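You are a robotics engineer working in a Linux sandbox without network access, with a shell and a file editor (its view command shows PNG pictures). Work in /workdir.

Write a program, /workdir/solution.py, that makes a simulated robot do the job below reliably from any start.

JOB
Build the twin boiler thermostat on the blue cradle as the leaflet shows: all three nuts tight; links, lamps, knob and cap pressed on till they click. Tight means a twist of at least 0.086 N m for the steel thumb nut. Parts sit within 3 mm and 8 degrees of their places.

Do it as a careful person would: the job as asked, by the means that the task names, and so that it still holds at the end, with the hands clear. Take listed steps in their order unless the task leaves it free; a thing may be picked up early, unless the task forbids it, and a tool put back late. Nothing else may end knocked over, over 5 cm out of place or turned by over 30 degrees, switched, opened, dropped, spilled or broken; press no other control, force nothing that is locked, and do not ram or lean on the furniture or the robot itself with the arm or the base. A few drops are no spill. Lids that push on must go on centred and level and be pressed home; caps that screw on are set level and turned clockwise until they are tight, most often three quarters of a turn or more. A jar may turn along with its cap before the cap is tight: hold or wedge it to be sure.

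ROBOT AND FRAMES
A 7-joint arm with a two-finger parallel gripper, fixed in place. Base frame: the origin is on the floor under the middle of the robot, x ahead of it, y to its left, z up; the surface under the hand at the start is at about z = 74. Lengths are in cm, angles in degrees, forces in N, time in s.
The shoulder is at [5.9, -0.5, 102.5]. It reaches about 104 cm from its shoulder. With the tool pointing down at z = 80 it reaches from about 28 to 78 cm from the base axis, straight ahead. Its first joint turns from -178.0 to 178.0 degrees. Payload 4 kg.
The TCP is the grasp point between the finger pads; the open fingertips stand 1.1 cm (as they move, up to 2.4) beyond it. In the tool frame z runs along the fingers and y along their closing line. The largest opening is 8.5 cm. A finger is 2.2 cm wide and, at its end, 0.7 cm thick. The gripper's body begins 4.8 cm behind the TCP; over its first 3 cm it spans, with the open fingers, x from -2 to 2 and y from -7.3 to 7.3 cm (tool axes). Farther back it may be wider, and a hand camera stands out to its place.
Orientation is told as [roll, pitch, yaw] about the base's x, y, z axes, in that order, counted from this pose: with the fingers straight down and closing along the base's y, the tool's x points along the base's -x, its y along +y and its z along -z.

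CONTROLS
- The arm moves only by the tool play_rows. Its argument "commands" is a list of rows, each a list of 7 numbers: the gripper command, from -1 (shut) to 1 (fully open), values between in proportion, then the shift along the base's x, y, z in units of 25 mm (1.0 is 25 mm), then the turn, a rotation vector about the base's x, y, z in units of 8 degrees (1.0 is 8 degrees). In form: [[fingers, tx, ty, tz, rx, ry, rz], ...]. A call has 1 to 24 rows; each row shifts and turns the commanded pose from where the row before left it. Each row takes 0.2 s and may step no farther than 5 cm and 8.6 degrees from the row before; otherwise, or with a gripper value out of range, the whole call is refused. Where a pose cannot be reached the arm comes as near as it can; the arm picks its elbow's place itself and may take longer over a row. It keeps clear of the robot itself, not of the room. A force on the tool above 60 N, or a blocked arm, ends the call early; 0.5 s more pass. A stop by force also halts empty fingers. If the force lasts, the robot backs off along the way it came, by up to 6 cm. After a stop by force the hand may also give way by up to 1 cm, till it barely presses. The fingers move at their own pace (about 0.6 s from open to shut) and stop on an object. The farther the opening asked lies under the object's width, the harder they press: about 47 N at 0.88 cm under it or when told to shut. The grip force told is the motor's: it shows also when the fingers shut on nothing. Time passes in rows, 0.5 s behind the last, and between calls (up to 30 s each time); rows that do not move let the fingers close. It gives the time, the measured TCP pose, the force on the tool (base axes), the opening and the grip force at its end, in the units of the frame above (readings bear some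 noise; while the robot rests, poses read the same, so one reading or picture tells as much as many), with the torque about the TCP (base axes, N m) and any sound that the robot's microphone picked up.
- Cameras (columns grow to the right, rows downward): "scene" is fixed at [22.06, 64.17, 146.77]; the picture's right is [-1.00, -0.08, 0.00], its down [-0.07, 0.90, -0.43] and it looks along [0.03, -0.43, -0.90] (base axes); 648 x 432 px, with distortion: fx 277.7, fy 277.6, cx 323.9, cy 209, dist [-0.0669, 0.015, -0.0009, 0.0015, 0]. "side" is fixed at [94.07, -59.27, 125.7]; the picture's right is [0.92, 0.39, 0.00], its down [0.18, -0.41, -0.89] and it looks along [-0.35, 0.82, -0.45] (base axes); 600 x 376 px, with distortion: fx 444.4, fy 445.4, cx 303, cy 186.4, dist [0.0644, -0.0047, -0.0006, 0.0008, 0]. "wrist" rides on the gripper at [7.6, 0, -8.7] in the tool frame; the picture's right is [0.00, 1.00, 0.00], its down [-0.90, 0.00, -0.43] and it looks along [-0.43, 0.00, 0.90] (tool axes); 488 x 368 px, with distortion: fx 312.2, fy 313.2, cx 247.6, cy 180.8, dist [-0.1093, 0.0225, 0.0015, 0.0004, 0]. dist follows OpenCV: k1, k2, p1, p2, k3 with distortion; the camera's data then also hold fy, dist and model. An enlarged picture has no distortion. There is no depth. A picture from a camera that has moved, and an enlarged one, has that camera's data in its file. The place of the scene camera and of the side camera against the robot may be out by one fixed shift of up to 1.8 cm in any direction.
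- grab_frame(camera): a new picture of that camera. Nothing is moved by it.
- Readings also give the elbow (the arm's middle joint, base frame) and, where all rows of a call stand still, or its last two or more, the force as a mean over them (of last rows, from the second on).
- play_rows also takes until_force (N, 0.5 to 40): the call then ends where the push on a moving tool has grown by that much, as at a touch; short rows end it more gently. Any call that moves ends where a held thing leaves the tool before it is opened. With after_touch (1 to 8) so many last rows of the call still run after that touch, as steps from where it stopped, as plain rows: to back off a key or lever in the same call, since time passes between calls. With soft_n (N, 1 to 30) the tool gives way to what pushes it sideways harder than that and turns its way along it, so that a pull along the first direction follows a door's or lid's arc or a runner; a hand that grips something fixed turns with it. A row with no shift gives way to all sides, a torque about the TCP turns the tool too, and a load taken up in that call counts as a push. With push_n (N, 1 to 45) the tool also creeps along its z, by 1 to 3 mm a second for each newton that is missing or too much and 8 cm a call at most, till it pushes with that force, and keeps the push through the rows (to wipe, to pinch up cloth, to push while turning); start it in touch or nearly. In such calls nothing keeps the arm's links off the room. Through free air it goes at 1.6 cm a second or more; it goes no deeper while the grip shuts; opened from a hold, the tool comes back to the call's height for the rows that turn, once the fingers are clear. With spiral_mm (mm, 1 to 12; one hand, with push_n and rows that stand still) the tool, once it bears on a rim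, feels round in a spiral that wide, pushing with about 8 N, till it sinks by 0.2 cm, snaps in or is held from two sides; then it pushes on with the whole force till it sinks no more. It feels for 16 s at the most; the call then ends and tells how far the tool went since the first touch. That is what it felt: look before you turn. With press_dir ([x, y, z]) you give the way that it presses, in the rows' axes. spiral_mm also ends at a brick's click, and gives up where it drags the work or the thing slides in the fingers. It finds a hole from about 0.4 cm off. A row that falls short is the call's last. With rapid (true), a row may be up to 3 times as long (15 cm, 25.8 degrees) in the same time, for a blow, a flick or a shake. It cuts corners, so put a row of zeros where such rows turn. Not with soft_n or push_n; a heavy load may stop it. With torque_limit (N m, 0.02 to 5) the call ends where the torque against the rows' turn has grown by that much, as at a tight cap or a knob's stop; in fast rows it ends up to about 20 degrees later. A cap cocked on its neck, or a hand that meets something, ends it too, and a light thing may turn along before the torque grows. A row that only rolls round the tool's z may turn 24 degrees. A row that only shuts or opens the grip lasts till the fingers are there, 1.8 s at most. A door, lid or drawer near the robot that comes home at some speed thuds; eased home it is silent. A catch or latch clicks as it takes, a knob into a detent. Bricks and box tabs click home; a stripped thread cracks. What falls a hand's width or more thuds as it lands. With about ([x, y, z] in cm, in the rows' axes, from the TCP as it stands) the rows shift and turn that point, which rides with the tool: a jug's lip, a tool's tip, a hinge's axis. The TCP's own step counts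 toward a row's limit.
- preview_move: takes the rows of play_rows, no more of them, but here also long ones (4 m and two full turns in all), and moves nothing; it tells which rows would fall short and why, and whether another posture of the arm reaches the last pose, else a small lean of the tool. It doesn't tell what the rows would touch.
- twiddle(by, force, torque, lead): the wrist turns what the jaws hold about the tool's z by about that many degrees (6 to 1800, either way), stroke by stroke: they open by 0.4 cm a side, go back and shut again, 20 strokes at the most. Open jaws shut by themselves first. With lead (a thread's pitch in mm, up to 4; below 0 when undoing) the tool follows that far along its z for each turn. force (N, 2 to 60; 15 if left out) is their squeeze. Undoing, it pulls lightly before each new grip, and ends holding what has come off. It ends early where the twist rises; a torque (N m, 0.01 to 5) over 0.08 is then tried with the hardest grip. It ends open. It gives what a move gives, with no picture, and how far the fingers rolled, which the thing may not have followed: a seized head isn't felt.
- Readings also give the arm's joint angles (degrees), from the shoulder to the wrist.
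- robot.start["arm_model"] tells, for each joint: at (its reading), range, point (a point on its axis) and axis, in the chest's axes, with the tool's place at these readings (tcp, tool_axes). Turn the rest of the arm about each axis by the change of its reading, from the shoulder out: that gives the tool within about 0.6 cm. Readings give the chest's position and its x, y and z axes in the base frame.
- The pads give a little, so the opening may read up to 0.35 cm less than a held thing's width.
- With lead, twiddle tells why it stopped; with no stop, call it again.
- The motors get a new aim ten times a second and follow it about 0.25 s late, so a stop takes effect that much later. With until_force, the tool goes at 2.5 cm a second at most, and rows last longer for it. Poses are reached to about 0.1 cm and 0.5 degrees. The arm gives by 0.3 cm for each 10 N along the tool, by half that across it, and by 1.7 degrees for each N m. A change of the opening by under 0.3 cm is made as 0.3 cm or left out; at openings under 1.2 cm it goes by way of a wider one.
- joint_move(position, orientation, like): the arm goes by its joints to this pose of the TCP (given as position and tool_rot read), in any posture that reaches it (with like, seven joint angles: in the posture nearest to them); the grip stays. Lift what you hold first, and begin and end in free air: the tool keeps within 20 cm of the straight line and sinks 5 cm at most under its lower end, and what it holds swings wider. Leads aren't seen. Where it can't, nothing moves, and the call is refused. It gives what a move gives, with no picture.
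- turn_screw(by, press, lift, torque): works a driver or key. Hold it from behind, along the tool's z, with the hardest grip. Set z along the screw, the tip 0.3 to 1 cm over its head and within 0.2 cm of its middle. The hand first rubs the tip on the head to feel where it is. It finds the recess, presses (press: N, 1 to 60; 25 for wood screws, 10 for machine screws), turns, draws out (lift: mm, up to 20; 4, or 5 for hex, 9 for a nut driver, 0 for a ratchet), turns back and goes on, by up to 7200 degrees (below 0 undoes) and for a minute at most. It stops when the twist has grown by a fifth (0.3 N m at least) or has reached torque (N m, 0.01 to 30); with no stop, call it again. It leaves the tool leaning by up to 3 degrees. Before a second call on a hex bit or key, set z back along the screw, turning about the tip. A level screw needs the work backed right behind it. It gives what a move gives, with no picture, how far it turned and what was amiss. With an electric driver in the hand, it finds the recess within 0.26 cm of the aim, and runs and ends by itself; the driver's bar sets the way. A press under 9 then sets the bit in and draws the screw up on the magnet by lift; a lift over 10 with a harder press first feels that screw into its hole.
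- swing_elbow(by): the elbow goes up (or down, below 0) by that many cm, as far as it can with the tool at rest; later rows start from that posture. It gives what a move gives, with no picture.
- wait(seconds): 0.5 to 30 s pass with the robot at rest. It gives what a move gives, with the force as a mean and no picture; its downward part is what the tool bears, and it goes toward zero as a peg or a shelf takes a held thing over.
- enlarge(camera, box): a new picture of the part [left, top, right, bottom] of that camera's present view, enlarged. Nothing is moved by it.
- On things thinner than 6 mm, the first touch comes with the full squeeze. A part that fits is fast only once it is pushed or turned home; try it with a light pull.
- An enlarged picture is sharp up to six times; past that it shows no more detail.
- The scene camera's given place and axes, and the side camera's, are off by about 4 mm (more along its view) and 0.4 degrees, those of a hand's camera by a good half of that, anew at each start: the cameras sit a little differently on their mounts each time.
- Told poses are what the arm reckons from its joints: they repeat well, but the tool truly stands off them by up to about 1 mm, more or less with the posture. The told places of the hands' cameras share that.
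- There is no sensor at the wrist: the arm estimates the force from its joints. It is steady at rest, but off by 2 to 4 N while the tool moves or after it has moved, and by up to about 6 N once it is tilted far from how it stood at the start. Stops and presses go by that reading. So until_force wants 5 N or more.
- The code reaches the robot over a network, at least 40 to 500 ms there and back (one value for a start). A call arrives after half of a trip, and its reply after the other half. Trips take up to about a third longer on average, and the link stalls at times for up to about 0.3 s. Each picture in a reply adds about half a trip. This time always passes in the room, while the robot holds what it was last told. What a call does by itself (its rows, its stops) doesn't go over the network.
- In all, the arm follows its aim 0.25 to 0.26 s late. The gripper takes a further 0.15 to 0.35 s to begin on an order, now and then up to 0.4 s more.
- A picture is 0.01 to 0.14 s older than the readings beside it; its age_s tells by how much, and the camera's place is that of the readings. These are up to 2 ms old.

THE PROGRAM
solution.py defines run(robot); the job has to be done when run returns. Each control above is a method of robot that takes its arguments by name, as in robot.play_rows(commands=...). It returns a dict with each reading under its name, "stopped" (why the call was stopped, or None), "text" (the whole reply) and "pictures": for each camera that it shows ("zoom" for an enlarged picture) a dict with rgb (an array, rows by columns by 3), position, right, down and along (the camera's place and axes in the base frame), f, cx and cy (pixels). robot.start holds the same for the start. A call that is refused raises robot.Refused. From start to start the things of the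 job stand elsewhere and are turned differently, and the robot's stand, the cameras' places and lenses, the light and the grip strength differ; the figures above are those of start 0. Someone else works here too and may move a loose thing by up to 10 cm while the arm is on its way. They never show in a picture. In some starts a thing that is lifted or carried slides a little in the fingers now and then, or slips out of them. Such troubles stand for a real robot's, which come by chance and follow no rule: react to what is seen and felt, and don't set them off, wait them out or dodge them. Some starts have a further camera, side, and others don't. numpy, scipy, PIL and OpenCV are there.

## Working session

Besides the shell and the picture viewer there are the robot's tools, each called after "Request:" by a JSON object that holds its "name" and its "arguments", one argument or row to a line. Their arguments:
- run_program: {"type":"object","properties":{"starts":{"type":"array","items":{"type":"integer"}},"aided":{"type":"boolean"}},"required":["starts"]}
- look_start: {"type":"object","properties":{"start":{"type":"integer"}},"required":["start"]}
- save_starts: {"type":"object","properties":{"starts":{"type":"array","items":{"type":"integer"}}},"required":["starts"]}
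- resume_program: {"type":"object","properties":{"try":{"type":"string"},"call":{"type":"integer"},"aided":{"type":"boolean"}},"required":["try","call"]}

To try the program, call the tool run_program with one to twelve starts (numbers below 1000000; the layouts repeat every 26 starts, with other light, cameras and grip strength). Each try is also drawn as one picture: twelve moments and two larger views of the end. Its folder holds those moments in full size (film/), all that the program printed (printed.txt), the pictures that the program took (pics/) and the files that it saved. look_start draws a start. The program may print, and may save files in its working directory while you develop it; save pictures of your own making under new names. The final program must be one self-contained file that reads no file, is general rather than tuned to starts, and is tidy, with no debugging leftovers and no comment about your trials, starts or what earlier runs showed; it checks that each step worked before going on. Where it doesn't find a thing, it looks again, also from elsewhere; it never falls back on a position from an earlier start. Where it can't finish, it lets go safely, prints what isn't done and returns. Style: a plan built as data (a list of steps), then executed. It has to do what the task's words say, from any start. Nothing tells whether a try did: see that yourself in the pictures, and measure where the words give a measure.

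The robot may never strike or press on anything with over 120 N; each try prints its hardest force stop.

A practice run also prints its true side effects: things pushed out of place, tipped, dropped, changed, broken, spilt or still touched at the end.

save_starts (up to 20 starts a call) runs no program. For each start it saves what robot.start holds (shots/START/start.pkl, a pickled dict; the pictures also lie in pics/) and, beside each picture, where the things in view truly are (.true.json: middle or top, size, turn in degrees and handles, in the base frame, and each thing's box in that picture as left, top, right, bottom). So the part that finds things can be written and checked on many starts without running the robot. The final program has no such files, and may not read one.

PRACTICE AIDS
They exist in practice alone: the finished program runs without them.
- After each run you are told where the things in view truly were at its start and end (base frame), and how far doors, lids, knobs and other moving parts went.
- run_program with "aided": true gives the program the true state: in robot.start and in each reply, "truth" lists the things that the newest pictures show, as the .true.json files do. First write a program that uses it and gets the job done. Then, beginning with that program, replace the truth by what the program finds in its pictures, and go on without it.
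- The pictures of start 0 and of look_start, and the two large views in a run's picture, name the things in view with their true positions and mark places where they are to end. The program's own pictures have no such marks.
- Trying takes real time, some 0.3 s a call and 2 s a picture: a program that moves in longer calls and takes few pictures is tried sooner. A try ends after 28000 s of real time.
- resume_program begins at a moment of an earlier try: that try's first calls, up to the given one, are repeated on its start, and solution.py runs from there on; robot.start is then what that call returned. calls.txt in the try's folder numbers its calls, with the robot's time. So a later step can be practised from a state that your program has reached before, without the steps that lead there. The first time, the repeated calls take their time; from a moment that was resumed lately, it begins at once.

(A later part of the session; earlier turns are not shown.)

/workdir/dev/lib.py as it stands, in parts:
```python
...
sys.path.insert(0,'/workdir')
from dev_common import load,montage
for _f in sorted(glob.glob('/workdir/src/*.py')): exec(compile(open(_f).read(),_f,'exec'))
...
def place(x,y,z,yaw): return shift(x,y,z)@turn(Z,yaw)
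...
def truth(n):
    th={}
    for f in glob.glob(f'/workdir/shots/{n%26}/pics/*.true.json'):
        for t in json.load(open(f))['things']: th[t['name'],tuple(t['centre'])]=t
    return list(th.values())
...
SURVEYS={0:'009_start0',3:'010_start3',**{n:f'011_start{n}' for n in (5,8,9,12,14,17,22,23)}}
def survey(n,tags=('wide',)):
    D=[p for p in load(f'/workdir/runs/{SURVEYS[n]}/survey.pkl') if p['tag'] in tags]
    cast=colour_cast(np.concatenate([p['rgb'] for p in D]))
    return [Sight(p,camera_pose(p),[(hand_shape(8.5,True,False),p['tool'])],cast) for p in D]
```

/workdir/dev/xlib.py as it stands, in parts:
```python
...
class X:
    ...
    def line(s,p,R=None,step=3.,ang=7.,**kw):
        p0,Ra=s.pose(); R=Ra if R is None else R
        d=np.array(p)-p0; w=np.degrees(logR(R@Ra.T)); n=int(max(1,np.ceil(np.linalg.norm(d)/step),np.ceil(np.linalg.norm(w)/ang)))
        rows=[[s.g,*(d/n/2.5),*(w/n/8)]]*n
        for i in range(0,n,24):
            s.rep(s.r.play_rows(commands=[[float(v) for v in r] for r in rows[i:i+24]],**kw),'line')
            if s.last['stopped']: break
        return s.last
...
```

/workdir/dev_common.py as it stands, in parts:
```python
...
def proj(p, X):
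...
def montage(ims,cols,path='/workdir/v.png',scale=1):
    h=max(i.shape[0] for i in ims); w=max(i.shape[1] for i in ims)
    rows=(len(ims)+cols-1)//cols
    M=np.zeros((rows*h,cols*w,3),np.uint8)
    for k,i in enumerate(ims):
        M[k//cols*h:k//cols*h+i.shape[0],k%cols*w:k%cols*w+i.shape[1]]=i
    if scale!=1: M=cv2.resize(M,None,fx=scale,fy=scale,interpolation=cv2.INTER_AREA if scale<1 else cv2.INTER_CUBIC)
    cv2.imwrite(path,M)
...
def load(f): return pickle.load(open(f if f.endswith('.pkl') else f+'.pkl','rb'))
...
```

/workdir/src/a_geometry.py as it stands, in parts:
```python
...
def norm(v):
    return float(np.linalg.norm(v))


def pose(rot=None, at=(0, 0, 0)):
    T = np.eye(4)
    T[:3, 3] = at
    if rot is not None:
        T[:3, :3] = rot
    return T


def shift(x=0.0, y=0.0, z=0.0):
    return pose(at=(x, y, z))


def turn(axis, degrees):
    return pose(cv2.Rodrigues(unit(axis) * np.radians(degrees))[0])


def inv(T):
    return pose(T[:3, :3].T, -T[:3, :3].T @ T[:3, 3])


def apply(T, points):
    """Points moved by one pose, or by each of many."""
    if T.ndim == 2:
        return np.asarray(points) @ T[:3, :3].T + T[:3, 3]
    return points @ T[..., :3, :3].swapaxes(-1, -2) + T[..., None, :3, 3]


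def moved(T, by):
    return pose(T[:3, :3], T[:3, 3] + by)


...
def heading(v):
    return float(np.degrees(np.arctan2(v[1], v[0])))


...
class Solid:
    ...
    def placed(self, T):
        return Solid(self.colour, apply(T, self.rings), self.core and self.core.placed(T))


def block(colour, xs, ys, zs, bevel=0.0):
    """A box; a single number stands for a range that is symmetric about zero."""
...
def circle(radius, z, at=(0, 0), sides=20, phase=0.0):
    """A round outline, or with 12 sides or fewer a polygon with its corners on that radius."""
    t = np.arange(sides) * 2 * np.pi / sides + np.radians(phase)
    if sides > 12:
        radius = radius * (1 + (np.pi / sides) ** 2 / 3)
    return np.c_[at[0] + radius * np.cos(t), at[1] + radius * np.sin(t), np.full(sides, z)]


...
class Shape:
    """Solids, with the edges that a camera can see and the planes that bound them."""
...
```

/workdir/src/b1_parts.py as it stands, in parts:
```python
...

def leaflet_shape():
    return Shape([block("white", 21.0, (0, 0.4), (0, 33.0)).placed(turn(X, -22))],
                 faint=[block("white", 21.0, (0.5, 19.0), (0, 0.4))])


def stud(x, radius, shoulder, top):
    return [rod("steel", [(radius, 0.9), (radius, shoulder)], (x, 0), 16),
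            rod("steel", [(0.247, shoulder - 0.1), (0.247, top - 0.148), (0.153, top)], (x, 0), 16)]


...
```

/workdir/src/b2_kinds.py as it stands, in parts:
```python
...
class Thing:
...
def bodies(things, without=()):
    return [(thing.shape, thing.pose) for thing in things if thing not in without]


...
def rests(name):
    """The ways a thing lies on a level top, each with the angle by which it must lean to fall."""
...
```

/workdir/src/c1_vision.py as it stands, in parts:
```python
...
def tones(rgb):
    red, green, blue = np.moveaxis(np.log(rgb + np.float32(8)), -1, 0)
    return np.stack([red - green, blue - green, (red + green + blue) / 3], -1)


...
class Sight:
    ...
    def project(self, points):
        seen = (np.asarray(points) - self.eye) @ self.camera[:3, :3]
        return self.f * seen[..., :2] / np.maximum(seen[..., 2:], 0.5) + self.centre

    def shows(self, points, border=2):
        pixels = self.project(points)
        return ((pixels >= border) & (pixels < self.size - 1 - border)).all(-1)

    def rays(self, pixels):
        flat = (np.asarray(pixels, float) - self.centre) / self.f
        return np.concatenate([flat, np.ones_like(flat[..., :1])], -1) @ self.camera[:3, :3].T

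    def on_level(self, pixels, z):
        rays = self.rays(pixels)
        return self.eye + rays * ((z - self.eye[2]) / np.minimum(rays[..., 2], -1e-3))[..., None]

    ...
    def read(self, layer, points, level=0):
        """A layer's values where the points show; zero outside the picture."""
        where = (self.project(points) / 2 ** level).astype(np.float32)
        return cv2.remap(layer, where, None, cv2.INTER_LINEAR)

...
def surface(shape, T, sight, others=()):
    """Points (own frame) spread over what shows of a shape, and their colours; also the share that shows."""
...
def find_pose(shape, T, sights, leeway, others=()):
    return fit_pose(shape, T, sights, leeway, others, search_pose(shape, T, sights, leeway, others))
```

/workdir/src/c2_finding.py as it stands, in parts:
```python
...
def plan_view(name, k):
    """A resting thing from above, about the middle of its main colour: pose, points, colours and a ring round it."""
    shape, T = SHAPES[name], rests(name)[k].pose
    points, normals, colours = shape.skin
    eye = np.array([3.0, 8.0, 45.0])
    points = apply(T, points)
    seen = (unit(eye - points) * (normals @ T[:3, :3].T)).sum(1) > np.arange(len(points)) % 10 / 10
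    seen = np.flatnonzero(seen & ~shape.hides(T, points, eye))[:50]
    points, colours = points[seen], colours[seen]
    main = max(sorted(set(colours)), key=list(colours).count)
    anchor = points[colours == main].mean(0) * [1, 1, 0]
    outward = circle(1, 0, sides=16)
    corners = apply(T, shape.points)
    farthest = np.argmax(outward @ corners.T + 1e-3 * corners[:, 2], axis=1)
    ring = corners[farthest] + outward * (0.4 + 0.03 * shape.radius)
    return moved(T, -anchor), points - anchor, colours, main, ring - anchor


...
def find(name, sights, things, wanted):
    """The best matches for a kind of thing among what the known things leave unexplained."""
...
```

View /workdir/v.png

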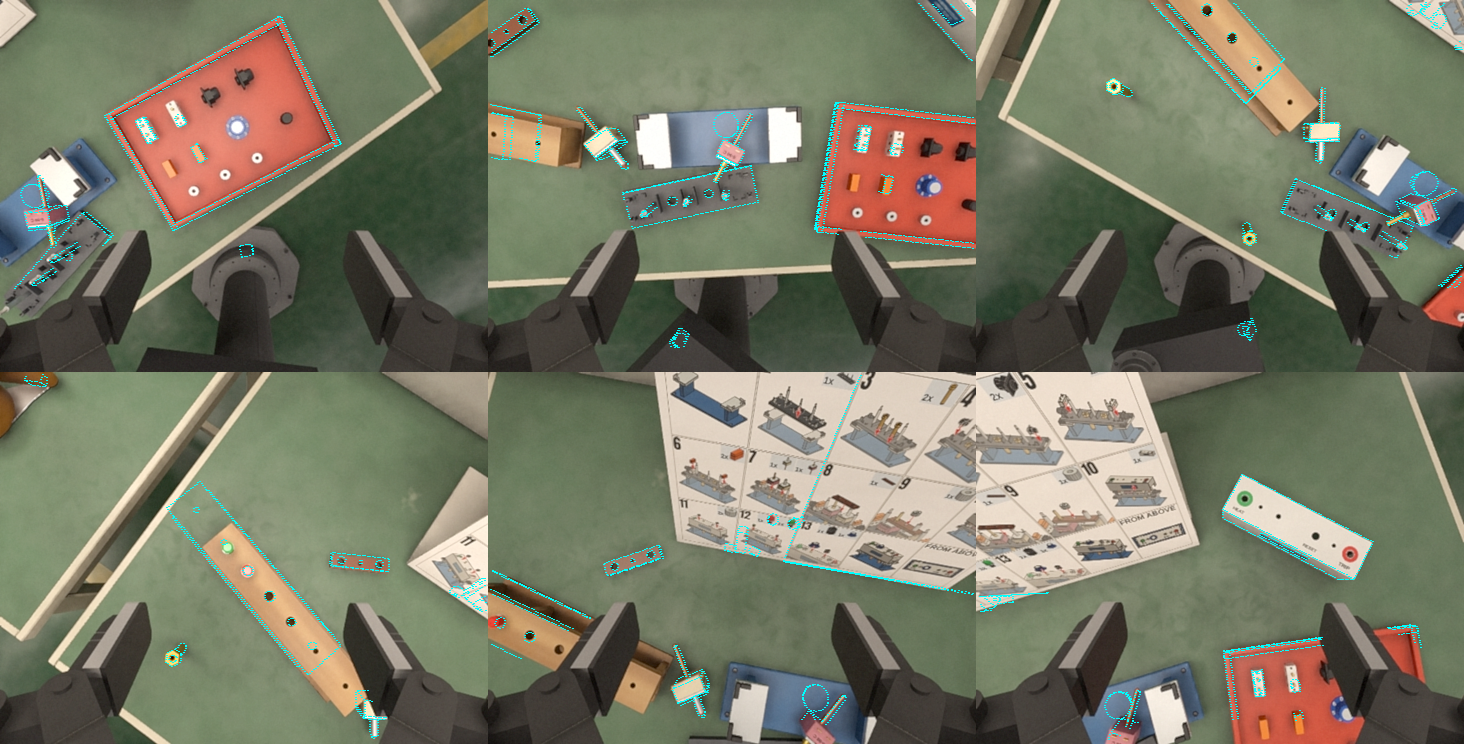

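```bash
cd /workdir; cat > t.py <<'E'
from dev.lib import *
for n in (17,):
    for t in truth(n): print({k:v for k,v in t.items() if k!='box'})
S=survey(17); s=S[1]
for nm,(u,v) in dict(base=(200,140),base2=(270,125),plate=(205,195),stop=(305,113),pad=(165,140),knob=(432,182),gland=(443,148),tray=(400,160),rack=(40,130),link=(366,182)).items(): print(nm,s.rgb[v,u],s.tones[v,u])
E
python3 t.py
```

```text
{'name': 'back plate', 'centre': [35.3, 35.8, 77.7], 'size': [20.4, 5.8, 7.4], 'yaw': 144.0, 'tilt': 0, 'foot_top_z': [74.0, 81.4]}
{'name': 'brass immersion sleeve', 'centre': [19.4, 38.6, 77.0], 'size': [2.0, 1.7, 6.1], 'yaw': 142.0, 'tilt': 0, 'foot_top_z': [74.0, 80.1]}
{'name': 'brass immersion sleeve', 'centre': [7.1, 62.9, 77.0], 'size': [2.0, 1.7, 6.1], 'yaw': -165.0, 'tilt': 0, 'foot_top_z': [74.0, 80.1]}
{'name': 'control thermostat', 'centre': [45.4, 36.0, 76.9], 'size': [3.4, 4.3, 11.0], 'yaw': 103.0, 'tilt': 89, 'foot_top_z': [74.6, 79.2]}
{'name': 'safety limiter', 'centre': [33.6, 51.3, 75.7], 'size': [3.4, 4.3, 10.9], 'yaw': 63.0, 'tilt': 90, 'foot_top_z': [74.0, 77.4]}
{'name': 'clamp bar', 'centre': [36.0, 70.7, 74.4], 'size': [8.8, 2.0, 0.8], 'yaw': -16.0, 'tilt': 0, 'foot_top_z': [74.0, 74.8]}
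{'name': 'terminal block', 'centre': [59.2, 22.4, 75.7], 'size': [1.4, 3.6, 2.6], 'yaw': -54.0, 'tilt': 0, 'foot_top_z': [74.4, 77.0]}
{'name': 'cable gland', 'centre': [65.5, 13.7, 75.4], 'size': [2.7, 3.0, 2.0], 'yaw': -54.0, 'tilt': 0, 'foot_top_z': [74.4, 76.4]}
{'name': 'terminal block', 'centre': [62.1, 18.3, 75.7], 'size': [1.4, 3.6, 2.6], 'yaw': -54.0, 'tilt': 0, 'foot_top_z': [74.4, 77.0]}
{'name': 'cable gland', 'centre': [68.7, 9.2, 75.4], 'size': [2.7, 3.0, 2.0], 'yaw': -54.0, 'tilt': 0, 'foot_top_z': [74.4, 76.4]}
{'name': 'housing hood', 'centre': [81.3, 28.3, 76.8], 'size': [20.4, 5.8, 5.6], 'yaw': -90.0, 'tilt': 0, 'foot_top_z': [74.0, 79.6]}
{'name': 'link plug', 'centre': [53.9, 18.6, 75.1], 'size': [1.1, 2.6, 1.5], 'yaw': -54.0, 'tilt': 0, 'foot_top_z': [74.4, 75.9]}
{'name': 'link plug', 'centre': [56.9, 14.5, 75.1], 'size': [1.1, 2.6, 1.5], 'yaw': -54.0, 'tilt': 0, 'foot_top_z': [74.4, 75.9]}
{'name': 'steel thumb nut', 'centre': [51.0, 14.6, 74.9], 'size': [1.6, 1.6, 1.0], 'yaw': -54.0, 'tilt': 0, 'foot_top_z': [74.4, 75.4]}
{'name': 'steel thumb nut', 'centre': [54.2, 10.2, 74.9], 'size': [1.6, 1.6, 1.0], 'yaw': -54.0, 'tilt': 0, 'foot_top_z': [74.4, 75.4]}
{'name': 'steel thumb nut', 'centre': [57.4, 5.7, 74.9], 'size': [1.6, 1.6, 1.0], 'yaw': -54.0, 'tilt': 0, 'foot_top_z': [74.4, 75.4]}
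base [105 121 142] [-0.17  0.18  4.86]
base2 [ 92 107 123] [-0.17  0.17  4.74]
plate [57 54 52] [ 0.01 -0.01  4.15]
stop [255 254 248] [-0.03  0.01  5.55]
pad [255 255 252] [-0.04  0.02  5.57]
knob [ 34  53 106] [-0.36  0.63  4.21]
gland [50 44 39] [ 0.08 -0.06  3.92]
tray [186  64  48] [ 0.96 -0.23  4.51]
rack [204 145  94] [ 0.28 -0.38  5.  ]
link [248 121  46] [ 0.64 -0.84  4.8 ]
```

```bash
cd /workdir; cat > dev/ref.py <<'E'
# reference poses for the surveys -> /workdir/dev/ref.pkl
from dev.lib import *
COLOURS['blue']=(-0.25,0.27,3.6,5.0)
REF={}
for n in SURVEYS:
    S=survey(n,('wide','tile')); W=survey(n); th=[]
    tr=[t for t in truth(n) if t['name'] in NAMES]
    def add(name,T,lee,search=True):
        f=(find_pose if search else fit_pose)(SHAPES[name],T,[s for s in S if s.shows(apply(T,SHAPES[name].points)).mean()>.15],Leeway(lee),bodies(th)); th.append(Thing(name,f.pose)); return f
    f=find('cradle',W,[],1)[0]; T=f.pose
    if T[:3,1]@T[:3,3]*[1,1,0][0]<0 or T[0,1]*T[0,3]+T[1,1]*T[1,3]<0: T=T@turn(Z,180)
    add('cradle',T,[.3,.3,.3,.1,.1,2]); C=th[0].pose
    f=find('tray',W,th,1)[0]; T=f.pose
    if T[:3,1]@C[:3,1]<0: T=T@turn(Z,180)
    add('tray',T,[.3,.3,.3,.1,.1,2]); TR=th[1].pose
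    M=find('rack',W,th,1); print(n,'C',C[:3,3],round(heading(C[:3,0])),'tray',(inv(C)@TR)[:3,3],round(heading((inv(C)@TR)[:3,0])),'rack',[((inv(C)@f.pose)[:3,3].round(1).tolist(),round(heading((inv(C)@f.pose)[:3,0])),round(f.quality,2)) for f in M[:3]])
    REF[n]=[(t.name,t.pose) for t in th]
pickle.dump(REF,open('/workdir/dev/ref0.pkl','wb'))
E
cp dev/ref.py t.py; python3 t.py
```

```text
Traceback (most recent call last):
  File "/workdir/t.py", line 10, in <module>
    f=find('cradle',W,[],1)[0]; T=f.pose
      ~~~~~~~~~~~~~~~~~~~~~^^^
IndexError: list index out of range
```

```bash
cd /workdir; python3 - <<'E'
p='/workdir/src/c2_finding.py'; s=open(p).read()
s=s.replace("""    main = max(sorted(set(colours)), key=list(colours).count)
    anchor = points[colours == main].mean(0) * [1, 1, 0]
""","""    main = shape.solids[0].colour if shape.solids[0].colour in colours else colours[0]
    anchor = points[colours == main].mean(0) * [1, 1, 0]
""")
open(p,'w').write(s)
E
cat > t.py <<'E'
from dev.lib import *
S=survey(17)
a=S[4].on_level([190,168],74); b=S[5].on_level([223,173],74); print(a,b,norm(a-b))
L=pose(turn(Z,heading(b-a))[:3,:3],(a+b)/2)
for s,uv in [(S[3],[408,192]),(S[3],[470,95]),(S[5],[188,60]),(S[5],[195,62])]: print(apply(inv(L),s.on_level(uv,74)))
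# side edge planes
for s,uv,x in [(S[4],[168,3],-1),(S[5],[172,3],1)]:
    r=s.rays(uv)@L[:3,:3]; e=apply(inv(L),s.eye); k=(x*norm(a-b)/2-e[0])/r[0]; print('edge',e+k*r)
st=load('/workdir/shots/17/start.pkl'); ims=[]
for cam in ('scene','side'):
    if cam in st['pictures']:
        p=st['pictures'][cam]; im=p['rgb'][...,::-1].copy()
        for lean in (22,):
            for h in (0,10,20,30,35):
                for x in (-1,1):
                    u,v=proj(p,apply(L@turn(X,-lean),[x*norm(a-b)/2,0,h])); cv2.circle(im,(int(u),int(v)),2,(0,0,255),-1)
        ims.append(im)
montage(ims,2,scale=1.2)
E
python3 t.py
```

```text
[43.36 69.51 74.  ] [72.79 39.82 74.  ] 41.79842321472596
[-20.5   -0.18   0.  ]
[-20.68  18.81   0.  ]
[20.66 19.45  0.  ]
[21.66 18.8   0.  ]
edge [-20.9   11.88  20.63]
edge [20.9  27.88  2.25]Traceback (most recent call last):
  File "/workdir/t.py", line 16, in <module>
    u,v=proj(p,apply(L@turn(X,-lean),[x*norm(a-b)/2,0,h])); cv2.circle(im,(int(u),int(v)),2,(0,0,255),-1)
        ^^^^
NameError: name 'proj' is not defined
```

View /workdir/v.png

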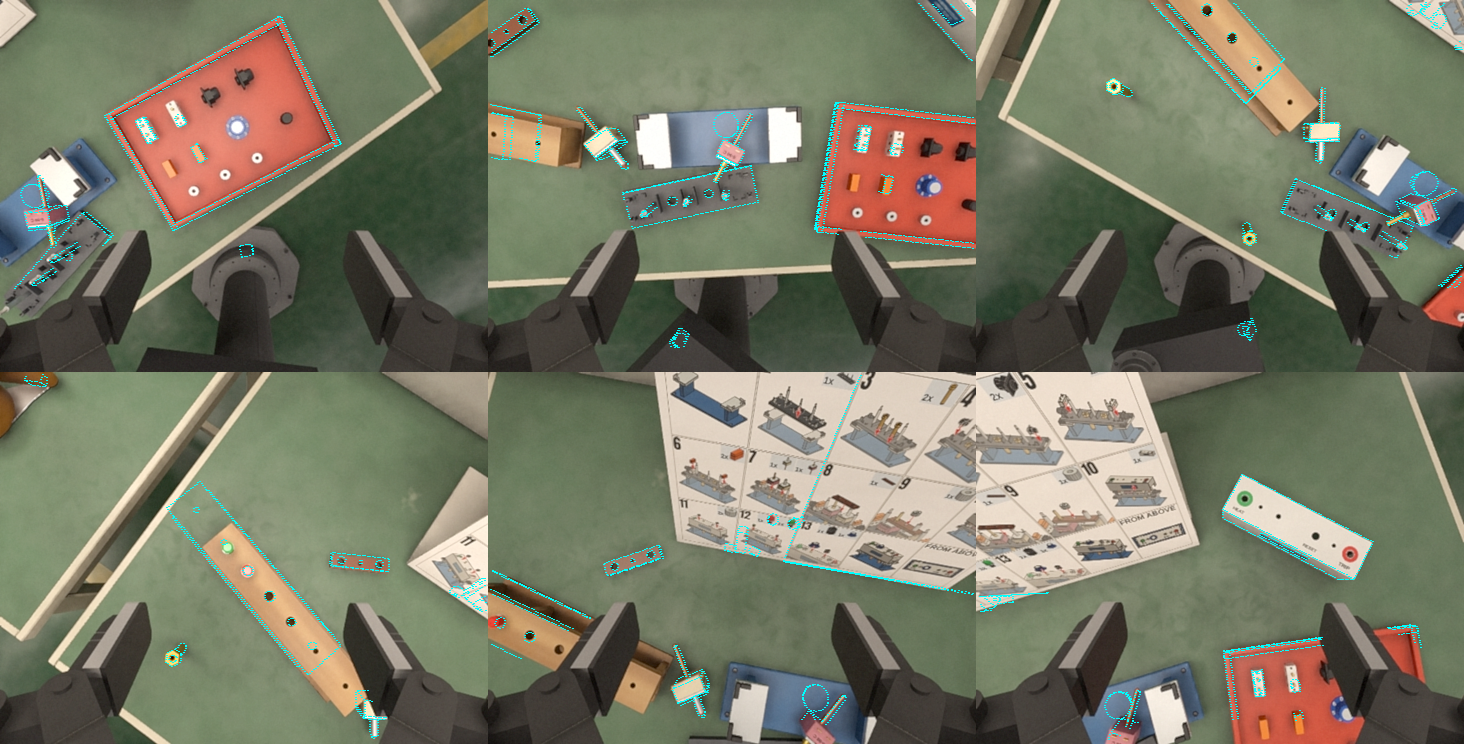

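```bash
cd /workdir; sed -i 's/from dev_common import load,montage/from dev_common import load,montage,proj,rectify/' dev/lib.py; sed -i 's/for lean in (22,)/for lean in (30,)/' t.py; python3 t.py >/dev/null
```

```text
(no output)
```

View /workdir/v.png

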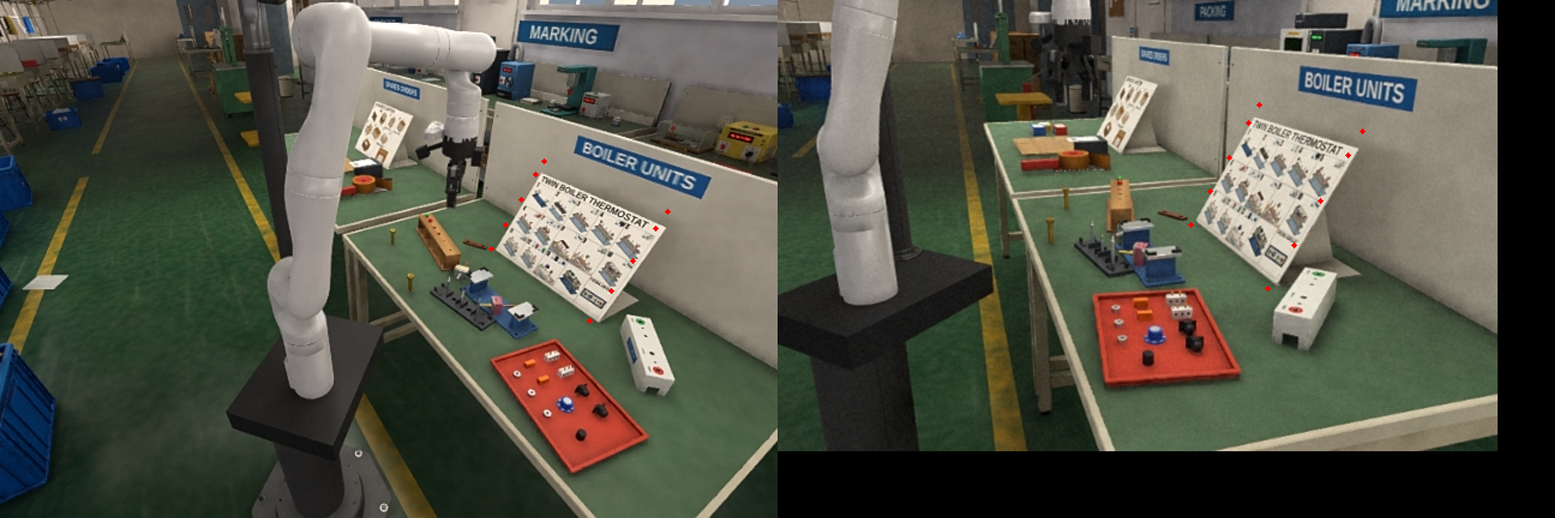

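```bash
cd /workdir; python3 - <<'E'
p='/workdir/src/b1_parts.py'; s=open(p).read()
a=s.index('def leaflet_shape'); b=s.index('def stud')
s=s[:a]+'''def leaflet_shape():
    return Shape([block("white", 20.9, (0, 0.3), (0, 30.0)).placed(turn(X, -30)),
                  block("white", 20.9, (0.2, 19.0), (0, 0.2))])


'''+s[b:]
open(p,'w').write(s)
E
cp dev/ref.py t.py; python3 t.py
```

```text
0 C [59.25 24.15 74.06] -45 tray [29.73 -7.5  -0.02] 1 rack [([-26.7, 3.2, 0.1], 3, 0.51), ([-33.9, 2.8, 0.1], -178, 0.43), ([-19.7, 3.6, 0.1], 3, 0.39)]
3 C [45.32 38.35 74.26] -45 tray [26.31 -9.52  0.11] -6 rack [([-33.5, 3.7, -0.0], 166, 0.56), ([-37.8, 5.1, -0.1], -15, 0.53), ([-26.7, 1.9, -0.1], -14, 0.43)]
5 C [48.97 41.7  73.9 ] -45 tray [33.25 -5.92 -0.04] 8 rack [([-28.7, 6.6, 0.1], 4, 0.63), ([-29.2, 6.5, 0.3], -176, 0.59), ([-19.5, 7.1, 0.3], 4, 0.45)]
8 C [52.68 45.11 73.85] -45 tray [31.91 -6.07 -0.18] -14 rack [([-28.6, 2.4, 0.3], -2, 0.6), ([-36.1, 2.6, 0.3], 178, 0.52), ([-18.0, 1.9, 0.3], -2, 0.44)]
9 C [59.04 31.2  74.18] -45 tray [ 29.1  -10.14  -0.13] -6 rack [([-32.1, 8.2, -0.1], -1, 0.61), ([-39.4, 8.5, -0.3], 179, 0.52), ([-23.2, 8.1, -0.3], -1, 0.5)]
12 C [59.79 31.14 74.25] -45 tray [ 29.54 -10.41  -0.04] -2 rack [([-33.5, 9.7, 0.3], 3, 0.61), ([-40.9, 9.3, -0.0], -178, 0.49), ([-24.9, 10.1, 0.3], 3, 0.49)]
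14 C [55.85 34.65 73.88] -45 tray [25.83 -8.12 -0.23] -13 rack [([-31.2, 4.9, 0.1], 0, 0.63), ([-26.5, 4.9, 0.2], 1, 0.52), ([-38.5, 4.8, 0.1], -180, 0.5)]
17 C [45.07 38.17 74.33] -45 tray [29.97 -7.73 -0.19] -9 rack [([-42.1, 5.1, -0.1], 165, 0.53), ([-33.4, 2.9, -0.4], 167, 0.51), ([-26.5, 1.3, -0.3], -13, 0.42)]
22 C [48.91 27.86 74.47] -45 tray [ 31.76 -10.05  -0.08] 6 rack [([-33.6, 3.1, -0.0], 3, 0.61), ([-36.5, 2.8, -0.2], -178, 0.53), ([-29.0, 3.3, 0.1], 4, 0.48)]
23 C [55.93 27.43 74.34] -45 tray [25.89 -7.95 -0.18] -3 rack [([-32.9, 7.0, -0.1], 176, 0.55), ([-28.3, 6.7, 0.1], -5, 0.46), ([-40.2, 7.5, -0.2], 176, 0.45)]
```

```bash
cd /workdir; cat > dev/ref.py <<'E'
# reference poses for the surveys -> /workdir/dev/ref.pkl
from dev.lib import *
COLOURS['blue']=(-0.25,0.27,3.6,5.0); COLOURS['wood']=(0.3,-0.43,4.1,5.2)
R0=pickle.load(open('/workdir/dev/ref0.pkl','rb')); REF={}
for n in SURVEYS:
    S=survey(n,('wide','tile')); W=survey(n); th=[Thing(*a) for a in R0[n]]; C,TR=th[0].pose,th[1].pose
    def add(name,Ts,lee,SS=S):
        F=[find_pose(SHAPES[name],T,[s for s in SS if s.shows(apply(T,SHAPES[name].points)).mean()>.15],Leeway(lee),bodies(th)) for T in Ts]
        f=max(F,key=lambda f:f.quality); th.append(Thing(name,f.pose)); return f
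    f=add('rack',[C@place(x,y,0,a) for x in(-34,-31,-28) for y in (3,8) for a in (-10,2)],[1.5,2,.3,.1,.1,6],W); RK=f.pose
    g=add('leaflet',[C@place(x,y,0,0) for x in(-12,-6,0,6) for y in (15,21,27)],[2.5,2.5,.3,.1,.1,4],W)
    print(n,'rack',(inv(C)@RK)[:3,3],round(heading((inv(C)@RK)[:3,0])),round(f.quality,2),'leaf',(inv(C)@g.pose)[:3,3],round(heading((inv(C)@g.pose)[:3,0])),round(g.quality,2))
    for t in truth(n):
        if t['name'] not in NAMES: continue
        nm=NAMES[t['name']]; sh=SHAPES[nm]
        if t['tilt']<20: Ts=[turn(Z,t['yaw'])]
        else: Ts=[turn(Z,a)@r.pose for a in range(0,360,30) for r in rests(nm) if abs(r.pose[2,2])<.5]
        Ts=[moved(T,t['centre']-apply(T,sh.middle)) for T in Ts]
        f=add(nm,Ts,[.25,.25,.2,*([1,1,2] if t['tilt']<2 else [8,8,12])],S if len(Ts)==1 else W)
        if norm(th[-1].middle-t['centre'])>.6: print('  off',nm,th[-1].middle-t['centre'])
    for nm,x in (('green lamp',-12),('red lamp',-8)): add(nm,[RK@shift(x,0,6.18)],[.2,.2,.1,.1,.1,.1])
    if not any(t.name=='knob' for t in th): add('knob',[TR@shift(x,y,.4) for x in(0,1.5,3) for y in (-2.5,-1)],[.7,.7,.1,.1,.1,.1])
    add('cap',[TR@shift(x,y,.4) for x in(7,8.5,10) for y in (-5,-3.5,-2)],[.7,.7,.1,.1,.1,.1])
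    print('  ',[(t.name,apply(inv(TR),t.middle)[:2].round(1).tolist()) for t in th if t.name in('knob','cap')])
    REF[n]=[(t.name,t.pose) for t in th]
pickle.dump(REF,open('/workdir/dev/ref.pkl','wb'))
E
cp dev/ref.py t.py; time python3 t.py
```

```text
0 rack [-26.74   3.11   0.09] 2 0.53 leaf [-7.87 15.18  0.01] -2 0.67
   [('knob', [2.0, -0.9]), ('cap', [9.0, -2.8])]
3 rack [-33.42   3.86  -0.05] -15 0.65 leaf [-2.42 17.65 -0.17] 2 0.77
   [('knob', [1.9, -0.8]), ('cap', [8.9, -3.0])]
5 rack [-28.79   6.66  -0.08] 4 0.64 leaf [ 7.62 19.37  0.19] 2 0.83
   [('knob', [2.0, -0.8]), ('cap', [9.0, -3.0])]
8 rack [-28.62   2.42   0.14] -2 0.63 leaf [12.51 20.77  0.59] 8 0.89
   [('knob', [2.0, -0.9]), ('cap', [9.1, -3.1])]
9 rack [-32.06   8.23  -0.18] -1 0.62 leaf [ 1.99 20.22  0.04] 8 0.74
   [('knob', [2.0, -0.8]), ('cap', [9.1, -3.0])]
12 rack [-33.56   9.68   0.2 ] 3 0.62 leaf [-11.43  20.65   0.05] -5 0.74
   [('knob', [2.0, -0.8]), ('cap', [9.0, -3.0])]
14 rack [-31.24   4.91   0.08] 0 0.64 leaf [ 4.08 18.06  0.32] 9 0.84
   [('knob', [2.0, -0.9]), ('cap', [9.0, -3.1])]
17 rack [-35.07   3.33  -0.03] -14 0.59 leaf [-2.35 20.69 -0.11] 1 0.72
   [('knob', [2.0, -0.7]), ('cap', [9.0, -2.9])]
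22 rack [-33.6    3.14  -0.05] 3 0.63 leaf [ 2.45 21.75 -0.55] -1 0.75
   [('knob', [2.0, -0.8]), ('cap', [9.0, -3.0])]
23 rack [-32.97   7.1   -0.  ] -4 0.6 leaf [-10.18  21.02  -0.21] 8 0.82
   [('knob', [2.0, -0.8]), ('cap', [9.0, -3.0])]
real	3m14.984s
user	3m11.540s
sys	0m1.365s
```

```bash
cd /workdir; cat >> dev/lib.py <<'E'
def refs(n): return [Thing(*a) for a in pickle.load(open('/workdir/dev/ref.pkl','rb'))[n]]
E
cat > t.py <<'E'
from dev.lib import *
from collections import defaultdict
A=defaultdict(list)
for n in SURVEYS:
    th=refs(n)
    for s in survey(n,('tile',)):
        for t in th:
            if not s.shows(apply(t.pose,t.shape.points)).any(): continue
            p,c,_=surface(t.shape,t.pose,s,bodies(th,[t]))
            if len(p)<5: continue
            v=cv2.remap(s.tones,s.project(apply(t.pose,p)).astype(np.float32)[None],None,cv2.INTER_LINEAR)[0]
            for col in set(c): A[str(col),t.name].append(v[c==col])
        g=s.tones.reshape(-1,3)[::97]; A['all','all'].append(g)
ims=[]
for k in sorted(A):
    v=np.concatenate(A[k]); im=np.full((200,300,3),255,np.uint8)
    v=v[np.random.default_rng(0).permutation(len(v))[:3000]]
    cv2.line(im,(80,0),(80,200),(200,200,200)); cv2.line(im,(0,70),(200,70),(200,200,200))
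    for a,b,l in v:
        col=np.clip(np.exp(l-(a+b)/3+np.array([b,0,a]))-8,0,215).tolist()
        cv2.circle(im,(int(80+a*80),int(70-b*80)),0,col); cv2.circle(im,(int(210+np.hypot(a,b)*70),int(200-(l-2)*50)),0,col)
    for l in (3,4,5): cv2.line(im,(200,200-(l-2)*50),(208,200-(l-2)*50),(0,0,0))
    cv2.putText(im,'%s %s'%k,(2,195),0,.45,(0,0,0)); cv2.rectangle(im,(0,0),(299,199),(0,0,0)); ims.append(im)
pickle.dump({k:np.concatenate(v) for k,v in A.items()},open('/tmp/cols.pkl','wb'))
montage(ims,6)
E
python3 t.py
```

```text
(no output)
```

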